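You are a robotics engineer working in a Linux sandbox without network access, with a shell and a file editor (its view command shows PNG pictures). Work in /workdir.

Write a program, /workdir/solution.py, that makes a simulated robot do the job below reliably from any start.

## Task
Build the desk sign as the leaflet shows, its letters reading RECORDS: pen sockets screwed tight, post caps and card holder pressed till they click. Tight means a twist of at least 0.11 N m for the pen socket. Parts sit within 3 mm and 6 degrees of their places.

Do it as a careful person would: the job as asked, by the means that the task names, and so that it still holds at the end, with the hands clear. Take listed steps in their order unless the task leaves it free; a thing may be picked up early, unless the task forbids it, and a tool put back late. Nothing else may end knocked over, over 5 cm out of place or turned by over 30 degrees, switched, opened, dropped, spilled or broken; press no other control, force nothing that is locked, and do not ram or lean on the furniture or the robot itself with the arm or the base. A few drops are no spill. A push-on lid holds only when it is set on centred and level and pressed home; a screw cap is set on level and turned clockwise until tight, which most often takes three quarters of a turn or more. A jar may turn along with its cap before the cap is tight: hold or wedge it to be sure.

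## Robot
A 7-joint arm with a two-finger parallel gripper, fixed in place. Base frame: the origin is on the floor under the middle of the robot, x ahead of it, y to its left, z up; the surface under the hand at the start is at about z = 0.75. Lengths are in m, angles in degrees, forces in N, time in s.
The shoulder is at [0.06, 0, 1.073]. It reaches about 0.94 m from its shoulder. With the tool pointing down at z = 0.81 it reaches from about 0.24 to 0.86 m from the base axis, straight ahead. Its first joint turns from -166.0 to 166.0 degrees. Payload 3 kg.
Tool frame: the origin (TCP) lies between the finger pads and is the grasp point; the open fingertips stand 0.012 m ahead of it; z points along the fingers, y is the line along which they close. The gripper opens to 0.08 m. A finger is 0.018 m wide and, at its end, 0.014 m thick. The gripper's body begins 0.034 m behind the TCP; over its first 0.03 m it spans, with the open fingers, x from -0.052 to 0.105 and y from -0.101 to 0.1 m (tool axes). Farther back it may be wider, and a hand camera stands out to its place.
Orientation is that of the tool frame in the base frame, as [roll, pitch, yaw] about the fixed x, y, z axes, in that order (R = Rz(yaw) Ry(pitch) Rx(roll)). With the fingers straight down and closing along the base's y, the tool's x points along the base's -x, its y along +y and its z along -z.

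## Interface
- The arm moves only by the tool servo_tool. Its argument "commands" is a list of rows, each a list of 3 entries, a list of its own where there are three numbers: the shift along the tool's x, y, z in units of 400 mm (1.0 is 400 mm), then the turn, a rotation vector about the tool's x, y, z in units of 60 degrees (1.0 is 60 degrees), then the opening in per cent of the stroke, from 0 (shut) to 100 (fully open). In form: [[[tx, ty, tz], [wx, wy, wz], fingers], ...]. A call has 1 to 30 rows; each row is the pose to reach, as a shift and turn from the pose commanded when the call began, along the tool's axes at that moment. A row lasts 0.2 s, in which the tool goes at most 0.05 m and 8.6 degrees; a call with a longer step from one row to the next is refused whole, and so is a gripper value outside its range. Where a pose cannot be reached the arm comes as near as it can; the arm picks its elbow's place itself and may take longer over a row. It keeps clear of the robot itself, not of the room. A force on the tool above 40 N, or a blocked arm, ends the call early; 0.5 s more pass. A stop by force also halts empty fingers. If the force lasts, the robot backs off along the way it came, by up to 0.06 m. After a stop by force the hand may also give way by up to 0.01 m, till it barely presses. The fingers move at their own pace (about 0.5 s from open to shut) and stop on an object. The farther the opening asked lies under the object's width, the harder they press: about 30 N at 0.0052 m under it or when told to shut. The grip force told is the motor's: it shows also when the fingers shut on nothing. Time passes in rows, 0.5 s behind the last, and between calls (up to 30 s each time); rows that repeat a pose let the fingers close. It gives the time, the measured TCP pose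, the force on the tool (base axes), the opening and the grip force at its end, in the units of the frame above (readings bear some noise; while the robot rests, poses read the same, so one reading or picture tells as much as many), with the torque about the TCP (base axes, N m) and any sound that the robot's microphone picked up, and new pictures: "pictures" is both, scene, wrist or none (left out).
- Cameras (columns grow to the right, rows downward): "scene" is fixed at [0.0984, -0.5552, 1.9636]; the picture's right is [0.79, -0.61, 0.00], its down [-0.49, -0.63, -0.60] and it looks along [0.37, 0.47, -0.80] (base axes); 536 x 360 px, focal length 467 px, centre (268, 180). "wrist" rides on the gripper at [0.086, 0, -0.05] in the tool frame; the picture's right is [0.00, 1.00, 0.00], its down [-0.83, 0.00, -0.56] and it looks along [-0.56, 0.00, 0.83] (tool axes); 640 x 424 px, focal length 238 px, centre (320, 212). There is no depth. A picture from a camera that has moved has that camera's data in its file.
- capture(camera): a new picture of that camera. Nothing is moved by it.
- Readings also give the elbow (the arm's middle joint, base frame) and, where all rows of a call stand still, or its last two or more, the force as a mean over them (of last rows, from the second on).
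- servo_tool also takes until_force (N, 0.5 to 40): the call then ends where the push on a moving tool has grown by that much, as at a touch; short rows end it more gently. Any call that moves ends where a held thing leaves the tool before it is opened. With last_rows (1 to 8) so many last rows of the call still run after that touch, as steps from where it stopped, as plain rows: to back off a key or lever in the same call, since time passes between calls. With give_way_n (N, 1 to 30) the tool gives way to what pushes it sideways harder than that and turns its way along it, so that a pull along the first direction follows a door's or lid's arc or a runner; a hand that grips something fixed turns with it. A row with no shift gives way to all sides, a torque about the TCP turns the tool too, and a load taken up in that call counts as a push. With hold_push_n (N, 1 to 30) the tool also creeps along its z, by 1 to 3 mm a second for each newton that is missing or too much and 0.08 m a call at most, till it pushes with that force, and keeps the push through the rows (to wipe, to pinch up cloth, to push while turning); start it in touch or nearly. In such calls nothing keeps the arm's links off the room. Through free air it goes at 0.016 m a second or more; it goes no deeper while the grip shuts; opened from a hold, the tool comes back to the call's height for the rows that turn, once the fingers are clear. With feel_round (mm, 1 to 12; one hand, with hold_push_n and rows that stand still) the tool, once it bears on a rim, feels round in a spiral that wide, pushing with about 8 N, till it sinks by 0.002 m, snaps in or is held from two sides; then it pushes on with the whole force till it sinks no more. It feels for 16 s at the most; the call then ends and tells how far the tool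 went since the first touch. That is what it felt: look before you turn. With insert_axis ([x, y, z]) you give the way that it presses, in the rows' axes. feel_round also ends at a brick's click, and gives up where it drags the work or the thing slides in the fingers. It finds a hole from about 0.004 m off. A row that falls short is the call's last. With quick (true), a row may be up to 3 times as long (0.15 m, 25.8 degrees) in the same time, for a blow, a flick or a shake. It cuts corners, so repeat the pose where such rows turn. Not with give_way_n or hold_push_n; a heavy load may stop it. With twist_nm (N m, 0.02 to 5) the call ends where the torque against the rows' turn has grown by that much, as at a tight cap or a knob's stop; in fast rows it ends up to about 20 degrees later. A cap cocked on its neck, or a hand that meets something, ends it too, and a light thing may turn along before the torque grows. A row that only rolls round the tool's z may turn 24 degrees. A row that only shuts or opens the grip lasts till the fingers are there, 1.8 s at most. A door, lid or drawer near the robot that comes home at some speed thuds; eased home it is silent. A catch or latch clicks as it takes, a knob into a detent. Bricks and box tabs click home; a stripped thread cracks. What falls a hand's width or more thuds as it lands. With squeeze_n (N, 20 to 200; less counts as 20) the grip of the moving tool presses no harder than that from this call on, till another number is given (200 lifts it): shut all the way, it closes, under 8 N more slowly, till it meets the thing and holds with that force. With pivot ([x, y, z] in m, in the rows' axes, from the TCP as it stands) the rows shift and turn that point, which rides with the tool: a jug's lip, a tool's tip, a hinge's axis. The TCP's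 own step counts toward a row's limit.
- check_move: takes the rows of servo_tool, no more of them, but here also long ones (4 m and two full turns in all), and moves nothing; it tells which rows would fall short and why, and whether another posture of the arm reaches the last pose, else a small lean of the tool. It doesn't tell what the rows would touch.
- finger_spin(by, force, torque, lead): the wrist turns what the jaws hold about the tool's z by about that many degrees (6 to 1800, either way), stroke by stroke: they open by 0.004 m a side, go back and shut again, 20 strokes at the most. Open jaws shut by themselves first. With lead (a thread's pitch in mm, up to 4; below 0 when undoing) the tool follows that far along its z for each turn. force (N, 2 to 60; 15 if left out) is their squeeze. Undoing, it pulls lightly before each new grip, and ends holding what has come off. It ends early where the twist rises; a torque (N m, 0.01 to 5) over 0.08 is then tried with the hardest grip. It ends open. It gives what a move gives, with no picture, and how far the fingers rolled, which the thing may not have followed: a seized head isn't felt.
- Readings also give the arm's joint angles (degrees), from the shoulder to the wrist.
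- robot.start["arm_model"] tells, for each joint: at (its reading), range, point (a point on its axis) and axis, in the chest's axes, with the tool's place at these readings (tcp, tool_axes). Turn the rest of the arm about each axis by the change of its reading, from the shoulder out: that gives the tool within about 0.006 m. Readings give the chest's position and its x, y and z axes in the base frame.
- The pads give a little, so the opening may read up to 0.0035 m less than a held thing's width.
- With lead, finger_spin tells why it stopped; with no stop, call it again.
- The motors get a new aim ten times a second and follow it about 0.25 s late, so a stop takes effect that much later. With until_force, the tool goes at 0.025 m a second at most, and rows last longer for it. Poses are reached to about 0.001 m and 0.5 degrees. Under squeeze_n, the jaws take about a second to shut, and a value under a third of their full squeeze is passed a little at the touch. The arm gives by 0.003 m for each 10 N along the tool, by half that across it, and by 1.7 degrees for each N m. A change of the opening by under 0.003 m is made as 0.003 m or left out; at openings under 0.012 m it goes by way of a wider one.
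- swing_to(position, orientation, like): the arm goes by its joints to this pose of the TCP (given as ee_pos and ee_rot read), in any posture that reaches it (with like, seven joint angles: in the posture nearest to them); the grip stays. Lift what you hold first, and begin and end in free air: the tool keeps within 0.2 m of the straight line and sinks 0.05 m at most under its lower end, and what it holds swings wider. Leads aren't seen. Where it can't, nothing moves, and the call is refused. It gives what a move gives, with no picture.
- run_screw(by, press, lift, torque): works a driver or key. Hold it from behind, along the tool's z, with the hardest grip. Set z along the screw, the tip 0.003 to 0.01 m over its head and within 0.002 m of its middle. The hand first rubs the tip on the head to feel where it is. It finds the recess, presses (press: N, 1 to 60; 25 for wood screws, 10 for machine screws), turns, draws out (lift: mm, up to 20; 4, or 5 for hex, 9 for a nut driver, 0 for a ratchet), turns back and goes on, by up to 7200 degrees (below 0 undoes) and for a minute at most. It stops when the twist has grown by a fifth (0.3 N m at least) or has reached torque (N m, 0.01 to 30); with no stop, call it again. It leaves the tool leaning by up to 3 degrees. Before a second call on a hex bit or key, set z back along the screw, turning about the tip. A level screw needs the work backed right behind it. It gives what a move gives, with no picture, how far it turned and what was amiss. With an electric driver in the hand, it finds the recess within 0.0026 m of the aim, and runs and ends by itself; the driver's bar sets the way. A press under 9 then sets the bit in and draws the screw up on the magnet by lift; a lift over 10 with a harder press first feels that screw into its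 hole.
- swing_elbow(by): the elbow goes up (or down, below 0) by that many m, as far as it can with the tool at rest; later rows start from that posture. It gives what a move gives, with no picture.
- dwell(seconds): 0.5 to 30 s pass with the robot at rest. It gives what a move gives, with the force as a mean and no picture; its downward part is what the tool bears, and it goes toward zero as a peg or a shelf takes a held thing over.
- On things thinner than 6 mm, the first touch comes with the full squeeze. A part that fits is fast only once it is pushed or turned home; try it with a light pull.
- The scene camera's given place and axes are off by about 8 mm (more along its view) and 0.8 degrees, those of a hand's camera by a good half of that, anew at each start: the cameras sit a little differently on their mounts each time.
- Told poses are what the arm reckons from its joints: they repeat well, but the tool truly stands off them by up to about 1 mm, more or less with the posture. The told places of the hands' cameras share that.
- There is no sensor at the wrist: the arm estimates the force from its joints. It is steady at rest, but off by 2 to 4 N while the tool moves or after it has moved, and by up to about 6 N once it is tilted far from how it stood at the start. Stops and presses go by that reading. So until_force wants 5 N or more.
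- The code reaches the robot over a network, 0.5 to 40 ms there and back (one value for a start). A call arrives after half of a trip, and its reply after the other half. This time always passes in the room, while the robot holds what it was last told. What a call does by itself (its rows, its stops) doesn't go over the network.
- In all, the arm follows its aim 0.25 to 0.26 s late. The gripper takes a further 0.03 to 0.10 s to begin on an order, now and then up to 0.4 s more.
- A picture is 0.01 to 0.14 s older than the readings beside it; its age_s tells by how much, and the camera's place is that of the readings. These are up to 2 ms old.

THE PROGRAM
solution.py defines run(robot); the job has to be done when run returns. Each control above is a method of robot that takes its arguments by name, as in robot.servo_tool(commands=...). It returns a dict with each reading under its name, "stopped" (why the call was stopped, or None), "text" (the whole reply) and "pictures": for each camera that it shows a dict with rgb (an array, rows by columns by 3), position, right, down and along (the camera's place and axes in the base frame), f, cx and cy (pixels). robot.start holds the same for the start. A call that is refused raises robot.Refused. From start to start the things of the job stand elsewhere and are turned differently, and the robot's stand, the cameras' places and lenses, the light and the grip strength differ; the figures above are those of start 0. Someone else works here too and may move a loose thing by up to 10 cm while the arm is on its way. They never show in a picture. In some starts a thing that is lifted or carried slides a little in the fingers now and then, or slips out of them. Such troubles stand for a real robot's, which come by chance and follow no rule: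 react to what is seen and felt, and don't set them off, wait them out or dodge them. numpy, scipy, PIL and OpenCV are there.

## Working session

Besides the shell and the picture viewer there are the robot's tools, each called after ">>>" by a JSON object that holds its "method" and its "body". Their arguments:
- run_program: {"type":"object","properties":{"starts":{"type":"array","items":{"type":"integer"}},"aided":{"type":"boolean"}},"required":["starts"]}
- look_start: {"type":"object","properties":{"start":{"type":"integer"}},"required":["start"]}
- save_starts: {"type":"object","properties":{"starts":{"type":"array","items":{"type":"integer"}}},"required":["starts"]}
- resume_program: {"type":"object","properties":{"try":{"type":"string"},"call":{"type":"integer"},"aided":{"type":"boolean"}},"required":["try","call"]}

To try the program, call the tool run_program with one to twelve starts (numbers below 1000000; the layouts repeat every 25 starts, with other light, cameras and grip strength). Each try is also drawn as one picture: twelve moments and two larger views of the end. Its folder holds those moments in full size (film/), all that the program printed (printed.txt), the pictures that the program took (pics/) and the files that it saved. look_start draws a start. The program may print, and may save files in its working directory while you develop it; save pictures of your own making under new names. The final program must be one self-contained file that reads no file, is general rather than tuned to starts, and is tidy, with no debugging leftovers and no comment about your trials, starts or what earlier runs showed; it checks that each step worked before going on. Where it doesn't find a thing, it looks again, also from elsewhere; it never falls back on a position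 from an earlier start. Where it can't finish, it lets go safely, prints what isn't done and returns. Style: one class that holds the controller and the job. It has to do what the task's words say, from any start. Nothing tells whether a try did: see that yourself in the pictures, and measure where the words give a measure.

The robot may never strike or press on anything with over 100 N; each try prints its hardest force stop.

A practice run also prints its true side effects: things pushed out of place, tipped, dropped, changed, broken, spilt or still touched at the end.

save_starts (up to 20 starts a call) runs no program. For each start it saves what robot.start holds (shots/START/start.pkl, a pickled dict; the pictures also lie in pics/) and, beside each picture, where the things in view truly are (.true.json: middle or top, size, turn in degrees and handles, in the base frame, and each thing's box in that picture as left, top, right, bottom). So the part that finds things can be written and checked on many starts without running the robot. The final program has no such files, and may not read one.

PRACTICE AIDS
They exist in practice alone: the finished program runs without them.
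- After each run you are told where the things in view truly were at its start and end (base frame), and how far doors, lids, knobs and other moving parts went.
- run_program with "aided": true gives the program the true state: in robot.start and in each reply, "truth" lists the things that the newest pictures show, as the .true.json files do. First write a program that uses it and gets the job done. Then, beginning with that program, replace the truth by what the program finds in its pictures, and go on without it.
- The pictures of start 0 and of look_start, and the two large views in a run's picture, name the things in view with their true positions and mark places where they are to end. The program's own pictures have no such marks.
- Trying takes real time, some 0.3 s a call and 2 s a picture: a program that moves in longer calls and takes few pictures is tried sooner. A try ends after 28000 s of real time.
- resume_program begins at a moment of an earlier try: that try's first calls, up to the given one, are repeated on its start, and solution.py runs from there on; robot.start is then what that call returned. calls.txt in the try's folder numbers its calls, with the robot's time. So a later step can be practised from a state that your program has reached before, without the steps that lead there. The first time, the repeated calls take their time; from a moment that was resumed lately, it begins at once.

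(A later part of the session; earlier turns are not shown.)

```bash
cd /workdir && grep -n "no clear way" runs/028_start55/log.txt | head -3; n=$(grep -n "no clear way" runs/028_start55/log.txt | head -1 | cut -d: -f1); sed -n "$((n-25)),$((n+75))p" runs/028_start55/log.txt | cut -c1-190; echo ======; n=$(grep -n "no clear way" runs/028_start61/log.txt | head -1 | cut -d: -f1); sed -n "$((n-12)),$((n+60))p" runs/028_start61/log.txt | cut -c1-190
```

```text
379:PRINT the arm has no clear way there
380:PRINT the arm has no clear way there
383:PRINT the arm has no clear way there
   inserted #587 [0.9 0.2 -0.2 | 0.3 0.1 -0.2]
   follow #590 plinth 0.56 [-0.1 0.0 -0.0 | 0.0 -0.0 0.1]
   refit #590 letter 0.96 (82.9 -62.9 14.0 | -0.0 -0.0 -1.2) [0.1 0.1 -0.0 | -0.0 0.0 -0.5] [12.2  8.3]
   misfit 0.09
STEP #590 17 letter S
  TAKE #590 letter S (-224.5 -178.3 -0.0 | -0.0 -0.0 39.1) tool (-222.1 -176.3 41.6 | -180.0 -15.0 -140.9) open 22 cost 2.0 home cpu 59
   refit #593 letter 0.98 (-225.5 -178.4 -0.0 | 0.0 -0.0 37.3) [-1.0 -0.1 -0.0 | 0.0 -0.0 -1.8] [5.2 3.1]
     #595 servo_ until_for=9 z 41.2 F [1.1, -0.2, 0.4] gap 29.9  
   refit #596 letter 0.88 (-226.0 -178.4 -0.0 | 0.0 -0.0 37.1) [-0.5 0.0 -0.0 | 0.0 -0.0 -0.2] [6.8 4. ]
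  OVER #599
     #602 servo_ until_for=9 z 79.4 F [0.9, 1.7, -0.2] gap 15.3  
   hold #603 0.80 [-0.2 0.1 -0.6 | 0.5 0.4 0.1]
   follow #603 plinth 0.45 [-0.4 0.7 0.0 | -0.0 -0.0 -0.3]
   seat [0.0 0.0 0.0 | 0.0 0.0 0.0]
     #606 servo_ until_for=7 z 55.3 F [-0.7, 1.8, 4.5] gap 15.3  
   inserted #606 [-0.2 -0.1 0.3 | -0.1 0.2 -0.3]
   follow #610 plinth 0.48 [-0.1 -0.1 0.0 | -0.0 -0.0 0.1]
   refit #610 letter 0.79 (122.5 -63.4 14.0 | -0.0 -0.0 -1.2) [0.4 -0.3 0.0 | 0.0 0.0 -0.4] [10.1  6. ]
   misfit 0.16
STEP #610 18 red pen  
  TAKE #610 red pen None (430.1 -1.1 18.0 | 1.5 -1.5 -0.2) tool (427.3 -3.8 121.9 | -180.0 2.1 -135.2) open 16 cost 0.7 home cpu 60
   refit #613 red pen 0.73 (431.0 -4.4 18.0 | -6.4 -0.4 -0.2) [2.3 5.7 -0.4 | -7.9 1.1 -0.1] [0. 0.]
     #615 servo_ until_for=9 z 121.6 F [-0.6, 0.5, -0.3] gap 22.4  
   refit #616 red pen 0.71 (431.3 -3.7 18.0 | -5.6 -1.2 -0.1) [-0.6 -0.2 0.1 | 0.8 -0.8 0.1] [0. 0.]
  OVER #619
PRINT the arm has no clear way there
PRINT the arm has no clear way there
STEP #620 18 red pen  
  OVER #620
PRINT the arm has no clear way there
PRINT the arm has no clear way there
STEP #621 18 red pen  
  OVER #621
PRINT the arm has no clear way there
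PRINT the arm has no clear way there
STEP #622 18 red pen  
  OVER #622
PRINT the arm has no clear way there
PRINT the arm has no clear way there
STEP #623 18 red pen  
  OVER #623
PRINT the arm has no clear way there
PRINT the arm has no clear way there
STEP #624 18 red pen  
  OVER #624
PRINT the arm has no clear way there
PRINT the arm has no clear way there
STEP #625 18 red pen  
  OVER #625
PRINT the arm has no clear way there
     #626 servo_  z 232.0 F [0.1, 0.0, -1.3] gap 9.6  {'out of reach, approached as far as the arm can': 'row 2 (row 2: the arm is stretched; short by 0.006 m and 0.0 degrees)'}
PRINT the arm has no clear way there
STEP #626 18 red pen  
  OVER #626
PRINT the arm has no clear way there
PRINT the arm has no clear way there
STEP #627 18 red pen  
  OVER #627
PRINT the arm has no clear way there
     #628 servo_  z 241.9 F [-0.6, -0.3, -1.4] gap 9.6  {'out of reach, approached as far as the arm can': 'row 1 (row 1: the arm is stretched; short by 0.006 m and 0.0 degrees)'}
PRINT the arm has no clear way there
STEP #628 18 red pen  
  OVER #628
PRINT the arm has no clear way there
     #633 servo_ until_for=9 z 70.5 F [0.1, -0.3, 0.3] gap 9.6  
   hold #634 0.75 [-0.9 0.4 0.7 | -0.2 2.3 0.0]
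     #635 servo_ until_for=9 z 64.9 F [0.1, -0.6, -0.2] gap 9.6  
     #636 servo_ until_for=6 z 46.3 F [0.6, -0.6, 0.3] gap 9.6  
   refit #639 red pen 0.70 (-407.1 -268.5 4.9 | -90.0 45.0 -45.1) [-0.4 -1.6 0.0 | 0.0 -0.0 -0.2] [0. 0.]
STEP #639 18 red pen  
  TAKE #639 red pen None (-407.1 -268.5 4.9 | -90.0 45.0 -45.1) tool (-339.8 -201.3 16.5 | 180.0 15.0 44.9) open 16 cost 19.1 home cpu 172
   refit #644 red pen 0.47 (-406.5 -267.6 4.9 | -90.0 45.0 -45.1) [0.7 0.9 -0.0 | -0.0 0.0 -0.0] [0. 0.]
     #646 servo_ until_for=9 z 16.6 F [1.1, 0.1, 0.2] gap 23.7  
   refit #647 red pen 0.45 (-405.8 -267.3 4.9 | -90.0 45.0 -45.0) [0.6 0.4 -0.0 | -0.0 0.0 0.1] [0. 0.]
  OVER #650
     #653 servo_ until_for=9 z 181.3 F [-1.7, -0.8, -1.3] gap 9.1  
   hold #654 0.58 [-0.4 -0.4 -1.7 | 0.1 -1.4 0.3]
   follow #654 plinth 0.37 [0.8 -0.2 0.0 | -0.0 -0.0 -0.1]
   refit #654 pen socket 0.66 (79.7 -8.9 24.0 | -0.0 -0.0 -1.0) [0.0 0.0 0.0 | 0.0 0.0 0.0] [-0.1 -6.6]
   seat [-0.0 -0.0 -0.0 | 0.0 0.0 0.0]
     #655 servo_ until_for=9 z 181.4 F [-0.3, -0.6, -1.2] gap 9.1  
   hold #656 0.49 [-0.0 -0.0 -0.1 | 0.0 -0.0 0.1]
   follow #656 plinth 0.43 [-0.2 0.9 0.0 | -0.0 -0.0 -0.7]
   refit #656 pen socket 0.74 (79.6 -8.8 24.0 | -0.0 -0.0 -1.6) [0.1 0.1 0.0 | 0.0 -0.0 0.0] [ 0.4 -6.9]
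   seat [0.1 0.1 0.0 | 0.0 0.0 0.0]
     #659 servo_ until_for=7 z 133.4 F [-2.7, -1.2, 4.7] gap 9.1  
   inserted #659 [-0.8 -0.0 0.5 | -0.1 0.1 -0.0]
   follow #663 plinth 0.51 [0.4 -0.7 0.0 | 0.0 -0.0 0.7]
   refit #663 red pen 0.62 (83.6 -9.2 38.0 | -0.1 -1.5 -1.0) [1.8 -0.3 -0.0 | -0.1 -1.5 0.0] [0. 0.]
   misfit 0.62
STEP #663 19 blue pen  
  TAKE #663 blue pen None (369.9 -3.6 18.0 | 0.0 -1.5 -0.2) tool (367.2 -3.6 122.0 | -180.0 -1.5 -0.2) open 16 cost 0.7 home cpu 173
   refit #666 blue pen 0.74 (368.9 -4.5 18.0 | -6.4 0.4 -0.2) [1.2 6.4 -0.4 | -6.4 1.9 -0.1] [0. 0.]
     #668 servo_ until_for=9 z 122.1 F [0.1, 0.0, -0.8] gap 24.2  
   refit #669 blue pen 0.73 (368.1 -5.1 18.0 | -6.6 0.6 -0.3) [-0.5 -0.3 -0.0 | -0.2 0.2 -0.0] [0. 0.]
  OVER #672
     #676 servo_ until_for=9 z 190.1 F [-0.4, 0.6, -0.7] gap 9.9  
   hold #677 0.57 [-0.0 0.0 -0.4 | 0.2 -0.4 0.0]
   follow #677 plinth 0.57 [-0.6 0.1 0.0 | 0.0 0.0 -0.3]
   refit #677 pen socket 0.67 (132.1 -9.7 24.0 | -0.0 -0.0 -1.3) [-1.2 0.6 -0.0 | -0.0 -0.0 0.0] [  6.7 -10.4]
   seat [-1.0 0.6 -0.0 | 0.0 0.0 0.0]
======
     #451 servo_ until_for=9 z 106.7 F [-0.3, -2.0, 1.5] gap 12.0  
   hold #452 0.75 [0.1 0.0 0.2 | -0.0 0.3 0.1]
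   follow #452 plinth 0.64 [-0.1 -0.2 -0.0 | 0.0 -0.0 -0.0]
   refit #452 card holder 0.79 (-50.3 -6.6 16.0 | -0.0 0.0 0.1) [-1.1 0.4 -0.0 | -0.0 -0.0 0.3] 
   seat [-1.0 0.4 -0.0 | 0.0 0.0 0.0]
     #455 servo_ until_for=7 z 70.3 F [-0.9, -1.3, 2.3] gap 12.0 row 19: touch 
   inserted #455 [-0.8 0.3 -0.1 | 0.0 0.3 -0.1]
   follow #458 plinth 0.59 [-0.1 0.3 -0.0 | 0.0 0.0 -0.1]
   refit #458 card pack 0.88 (-51.1 -6.2 28.0 | -0.0 0.0 -0.5) [-1.7 0.5 -0.0 | 0.0 0.0 -0.1] [0.6 0. ]
   misfit 0.59
STEP #458 11 letter R
  TAKE #458 letter R (-354.8 -70.1 8.0 | 0.0 0.0 -0.2) tool (-354.8 -70.1 45.0 | 180.0 0.0 -90.2) open 32 cost 0.6 home cpu 44
PRINT the arm has no clear way there
STEP #462 11 letter R
  TAKE #462 letter R (-354.8 -70.1 8.0 | 0.0 0.0 -0.2) tool (-357.9 -70.1 41.6 | -180.0 -15.0 -0.2) open 22 cost 1.8 home cpu 48
PRINT the arm has no clear way there
STEP #465 11 letter R
  TAKE #465 letter R (-354.8 -70.1 8.0 | 0.0 0.0 -0.2) tool (-354.8 -70.1 53.0 | -180.0 -0.0 89.8) open 32 cost 2.1 home cpu 52
PRINT the arm has no clear way there
STEP #469 11 letter R
  TAKE #469 letter R (-354.8 -70.1 8.0 | 0.0 0.0 -0.2) tool (-354.8 -70.1 45.0 | 180.0 0.0 -90.2) open 32 cost 2.6 home cpu 56
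PRINT the arm has no clear way there
STEP #473 11 letter R
  TAKE #473 letter R (-354.8 -70.1 8.0 | 0.0 0.0 -0.2) tool (-357.9 -70.1 56.6 | -180.0 -15.0 -0.2) open 22 cost 3.1 home cpu 60
PRINT the arm has no clear way there
STEP #476 11 letter R
  TAKE #476 letter R (-354.8 -70.1 8.0 | 0.0 0.0 -0.2) tool (-354.8 -70.1 30.0 | -180.0 -0.0 89.8) open 32 cost 3.9 aside cpu 65
PRINT the arm has no clear way there
STEP #480 11 letter R
  TAKE #480 letter R (-354.8 -70.1 8.0 | 0.0 0.0 -0.2) tool (-354.8 -70.1 53.0 | -180.0 -0.0 89.8) open 32 cost 4.1 home cpu 69
PRINT the arm has no clear way there
STEP #484 11 letter R
  TAKE #484 letter R (-354.8 -70.1 8.0 | 0.0 0.0 -0.2) tool (-356.9 -70.1 37.7 | -180.0 -15.0 -0.2) open 22 cost 4.1 home cpu 73
PRINT the arm has no clear way there
STEP #487 11 letter R
  TAKE #487 letter R (-354.8 -70.1 8.0 | 0.0 0.0 -0.2) tool (-354.8 -70.1 38.0 | -180.0 15.0 -0.2) open 22 cost 4.4 aside cpu 77
PRINT the arm has no clear way there
STEP #491 11 letter R
  TAKE #491 letter R (-354.8 -70.1 8.0 | 0.0 0.0 -0.2) tool (-354.8 -70.1 45.0 | 180.0 0.0 -90.2) open 32 cost 4.6 home cpu 81
PRINT the arm has no clear way there
STEP #494 11 letter R
  TAKE #494 letter R (-354.8 -70.1 8.0 | 0.0 0.0 -0.2) tool (-354.8 -70.1 38.0 | 180.0 -15.0 179.8) open 22 cost 4.7 aside cpu 86
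   refit #498 letter 0.94 (-355.9 -70.1 8.0 | 0.0 0.0 0.1) [-1.0 -0.0 -0.0 | 0.0 -0.0 0.4] [7.  1.3]
     #500 servo_ until_for=9 z 38.6 F [-0.2, -2.0, 1.0] gap 29.8  
   refit #501 letter 0.89 (-356.0 -70.2 8.0 | 0.0 0.0 -0.7) [-0.1 -0.1 -0.0 | 0.0 -0.0 -0.8] [8.7 1.5]
     #507 servo_ until_for=9 z 44.2 F [0.0, -2.1, -0.9] gap 16.0  
   hold #508 0.82 [-0.0 0.0 -0.0 | -0.3 -0.5 0.1]
     #509 servo_ until_for=9 z 35.7 F [-0.8, -1.7, 0.1] gap 16.0  
     #510 servo_ until_for=6 z 29.7 F [-0.6, -1.7, 0.9] gap 16.0 row 13: touch 
   refit #513 letter 0.93 (-400.3 -219.2 -0.0 | -0.0 -0.0 60.5) [-0.3 0.2 -0.0 | 0.0 -0.0 0.4] [12.2  2.2]
STEP #513 11 letter R
  TAKE #513 letter R (-400.3 -219.2 -0.0 | -0.0 -0.0 60.5) tool (-400.3 -219.2 37.0 | -180.0 -0.0 -29.5) open 32 cost 0.7 home cpu 87
   refit #516 letter 0.92 (-399.0 -218.8 0.0 | -0.0 -0.0 60.1) [1.3 0.4 0.0 | 0.0 0.0 -0.3] [15.4  2.8]
     #518 servo_ until_for=9 z 37.3 F [1.2, -2.4, 1.4] gap 40.0  
   refit #519 letter 0.77 (-399.0 -219.0 0.0 | -0.0 0.0 61.9) [0.0 -0.2 0.0 | 0.0 0.0 1.8] [17.9  3.2]
  OVER #522
     #525 servo_ until_for=9 z 75.3 F [-0.5, -1.8, 0.0] gap 26.0  
   hold #526 0.86 [0.0 -0.0 0.2 | -0.0 -2.1 -0.0]
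   follow #526 plinth 0.53 [-0.3 -0.5 -0.0 | 0.0 0.0 0.0]
   seat [0.1 0.1 0.0 | -0.0 0.0 0.0]
     #529 servo_ until_for=7 z 51.4 F [-1.1, -1.5, 1.0] gap 26.0 row 11: touch 
   inserted #529 [0.4 0.1 0.1 | -0.2 -0.1 0.1]
   follow #532 plinth 0.61 [0.1 -0.1 -0.0 | 0.0 0.0 0.1]
   refit #532 letter 0.97 (-118.7 -61.3 14.0 | -0.0 0.0 0.3) [0.1 -0.3 0.0 | 0.0 -0.0 0.6] [23.4  4.3]
   misfit 0.10
STEP #532 12 letter E
  TAKE #532 letter E (-262.2 152.8 -0.0 | -0.0 -0.0 28.9) tool (-264.0 151.8 37.7 | 180.0 -15.0 28.9) open 22 cost 3.4 home cpu 87
   refit #535 letter 0.91 (-261.3 153.2 -0.0 | -0.0 -0.0 26.6) [0.9 0.4 0.0 | -0.0 0.0 -2.3] [6.1 0. ]
     #537 servo_ until_for=9 z 37.7 F [0.4, -1.0, 1.2] gap 30.0  
   refit #538 letter 0.89 (-261.1 153.2 -0.0 | -0.0 0.0 26.9) [0.2 -0.0 0.0 | -0.0 0.0 0.3] [7.7 0. ]
  OVER #540
     #543 servo_ until_for=9 z 76.4 F [0.9, -2.1, 1.5] gap 16.0  
   hold #545 0.96 [-0.2 -0.1 -0.5 | 0.2 -0.1 0.1]
```

```bash
cd /workdir && cat src/e_arm.py
```

```text
# ---------------------------------------------------------------- the arm

CAMERA = pose((0.086, 0, -0.05)) @ turn('y', -34.2) @ turn('z', 90)     # on the hand, as told
FINGERTIP, WIDE = 12 * MM, 80 * MM
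HAND_BODY = np.vstack([
    box((-22, 22), (-102, 102), (-50, -34)), box((-27, 27), (-102, 102), (-70, -50)),
    box((-33, 33), (-102, 102), (-105, -70)), box((-45, 45), (-92, 92), (-155, -100)),
    box((-53, -20), (-32, 32), (-85, -43)), box((25, 85), (-9, 9), (-92, -58)), box((-17, 17), (-12, 12), (-28, 1), CAMERA)])
SHUT_FINGERS = np.vstack([box((-wide, wide), side * np.array(y), z) for side in (-1, 1) for wide, y, z in (
    (9.5, (0, 14.7), (-13, 12.3)), (11, (2.5, 21), (-21, -9)), (11, (2.5, 27), (-40, -21)))])
FACING = np.array([1.0, 0.0, 0.0])
OPEN_FINGERS = make_shape(      # their lines that face the camera, by y and z, and the side that is paler
    [edge_rows([9, side * y0, z0], [9, side * y1, z1], FACING, FACING, HOLLOW, (0, side * paler, 0), 1.5)
     for side in (-1, 1) for y0, z0, y1, z1, paler in (
         (49.3, -5, 49.3, 9, 1), (54.4, -5, 54.4, 9, -1), (40.5, 9.7, 54, 9.7, 0), (47.4, -5.9, 40, -12.3, 1), (56.3, -6, 65, -19.5, -1))],
    [block(18, 108, -20, 10)])


def finger_boxes(gap):
    """The fingers at an opening, or at each of a list of openings."""
    boxes = np.tile(SHUT_FINGERS, np.shape(gap) + (1, 1, 1))
    boxes[..., 1, 3] += np.multiply.outer(gap, np.sign(SHUT_FINGERS[:, 1, 3])) / 2
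    return boxes


def arm_model(start):
    """The joints' axes and the tool's pose at the start readings, in the base frame."""
    model = start['arm_model']
    chest = pose(start['chest position'], Rotation.from_matrix(np.array(start['chest axes']).T).as_matrix())
    tool = pose(model['tcp'], Rotation.from_matrix(np.array(model['tool_axes']).T).as_matrix())
    axes = unit(np.array(model['axis'])) @ chest[:3, :3].T
    return Record(axes=axes, points=place(chest, model['point']), tool=chest @ tool,
                  skews=np.cross(axes[:, None], -np.eye(3)),
                  angles=np.array(model['at']), limits=np.array(model['range']).T)


def forward(arm, q):
    """For a stack of joint angles: the tool's poses, the joints' axes and points on them."""
    R, p = np.tile(np.eye(3), (len(q), 1, 1)), np.zeros((len(q), 3))
    axes, points = [], []
    for angle, axis, K, point in zip(np.radians(q - arm.angles).T, arm.axes, arm.skews, arm.points):
        axes.append(R @ axis)
        points.append(R @ point + p)
        R = R @ (np.eye(3) + np.sin(angle)[:, None, None] * K + (1 - np.cos(angle))[:, None, None] * (K @ K))
        p = points[-1] - R @ point
    T = np.tile(np.eye(4), (len(q), 1, 1))
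    T[:, :3, :3], T[:, :3, 3] = R, p
    return T @ arm.tool, np.stack(axes, 1), np.stack(points, 1)


def follow(arm, q, paths):
    """The joint angles along paths (step, path, 4, 4) with the least joint motion, and the miss."""
    q, trail, miss = np.array(q, float), [], 0.0
    for goals in paths:
        for _ in range(3):
            T, axes, points = forward(arm, q)
            error = np.c_[goals[:, :3, 3] - T[:, :3, 3],
                          0.5 * np.cross(T[:, :3, :3], goals[:, :3, :3], axis=1).sum(2)]
            J = np.concatenate([np.cross(axes, T[:, None, :3, 3] - points), axes], 2)
            step = (J @ np.linalg.solve(J.swapaxes(1, 2) @ J + 1e-4 * np.eye(6), error[..., None]))[..., 0]
            q = q + np.clip(np.degrees(step), -25, 25)
        trail.append(q)
        miss = np.maximum(miss, norm(error))
    return np.array(trail), miss


def joint_room(arm, q):
    """How many degrees the joints are from their ends, and elbow and wrist from being straight."""
    room = np.minimum(q - arm.limits[0], arm.limits[1] - q).min(-1)
    return np.minimum(room, np.minimum(q[..., 3] - 30, q[..., 5] - 6))


def arm_clearance(arm, q, boxes):
    """The least gap of the forearm and wrist, taken as balls, to the boxes."""
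    T, axes, points = forward(arm, q)
    elbow, wrist, along, side = points[:, 3], points[:, 4], axes[:, 4], axes[:, 5]
    housing = [T[:, :3, 3] - back * T[:, :3, 2] for back in (0.16, 0.19, 0.22, 0.245)]
    balls = [(elbow, 0.10), (wrist - 0.33 * along, 0.08), (wrist - 0.25 * along, 0.07), (wrist, 0.058),
             ((wrist + housing[1]) / 2, 0.06)] + [(centre, 0.052) for centre in housing]
    balls += [(wrist + 0.072 * side - back * along, 0.058) for back in (0, 0.06, 0.12, 0.18)]
    centres, radii = zip(*balls)
    return (point_gaps(np.stack(centres, 1), boxes).min(2) - radii).min(1)


def yaw_and_lean(T):
    """A hand pose as the yaw of the upright hand and the turn that then leans it."""
    axis = np.cross(-UP, T[:3, 2])
    lean = unit(axis) * np.arctan2(norm(axis), -T[2, 2])
    yaw = heading(-Rotation.from_rotvec(-lean).apply(T[:3, 0]))
    return yaw, turn('z', -yaw)[:3, :3] @ lean


def blend(A, B, shares, long_way=False):
    """Poses between two poses of the hand: straight in place, even in yaw and in lean."""
    (yaw_a, lean_a), (yaw_b, lean_b) = yaw_and_lean(A), yaw_and_lean(B)
    swing = wrap(yaw_b - yaw_a)
    swing -= long_way * np.copysign(360, swing)
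    shares = np.asarray(shares, float)[:, None]
    R = (Rotation.from_rotvec((yaw_a + shares * swing) * UP, degrees=True)
         * Rotation.from_rotvec(lean_a + shares * (lean_b - lean_a)) * Rotation.from_rotvec([0, np.pi, 0]))
    out = np.tile(np.eye(4), (len(shares), 1, 1))
    out[:, :3, :3], out[:, :3, 3] = R.as_matrix(), A[:3, 3] + shares * (B[:3, 3] - A[:3, 3])
    return out


def waypoints(A, B, long_way=False, stride=0.035, swing=7.0):
    """The poses from A (left out) to B, at most stride and swing apart."""
    rough = blend(A, B, np.linspace(0, 1, 9), long_way)
    angle = 8 * max(norm(turn_between(a, b)) for a, b in zip(rough, rough[1:]))
    count = max(1, int(np.ceil(max(norm(B[:3, 3] - A[:3, 3]) / stride, angle / swing))))
    return blend(A, B, np.arange(1, count + 1) / count, long_way)


def postures(arm, tools):
    """Joint angles for each tool pose with the elbow up, and how much room the joints have."""
    paths, seeds = [], []
    for T in tools:
        bearing = heading(T[:3, 3] - arm.points[0])
        yaw = bearing + np.clip(wrap(yaw_and_lean(T)[0] - bearing - 45), -160, 160) + 45
        seeds.append([bearing, 25, 0, 120, 0, 35, bearing - yaw])
        paths.append(blend(hand(T[:3, 3], yaw), T, [0, 0, 0.2, 0.4, 0.6, 0.8, 1, 1]))
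    paths = np.array(paths).swapaxes(0, 1)
    q = follow(arm, seeds, paths[:-1])[0][-1]
    (q,), miss = follow(arm, q, paths[-1:])
    q = wrap(q - arm.limits.mean(0)) + arm.limits.mean(0)
    return q, np.where(miss < 0.002, joint_room(arm, q), -99)
```

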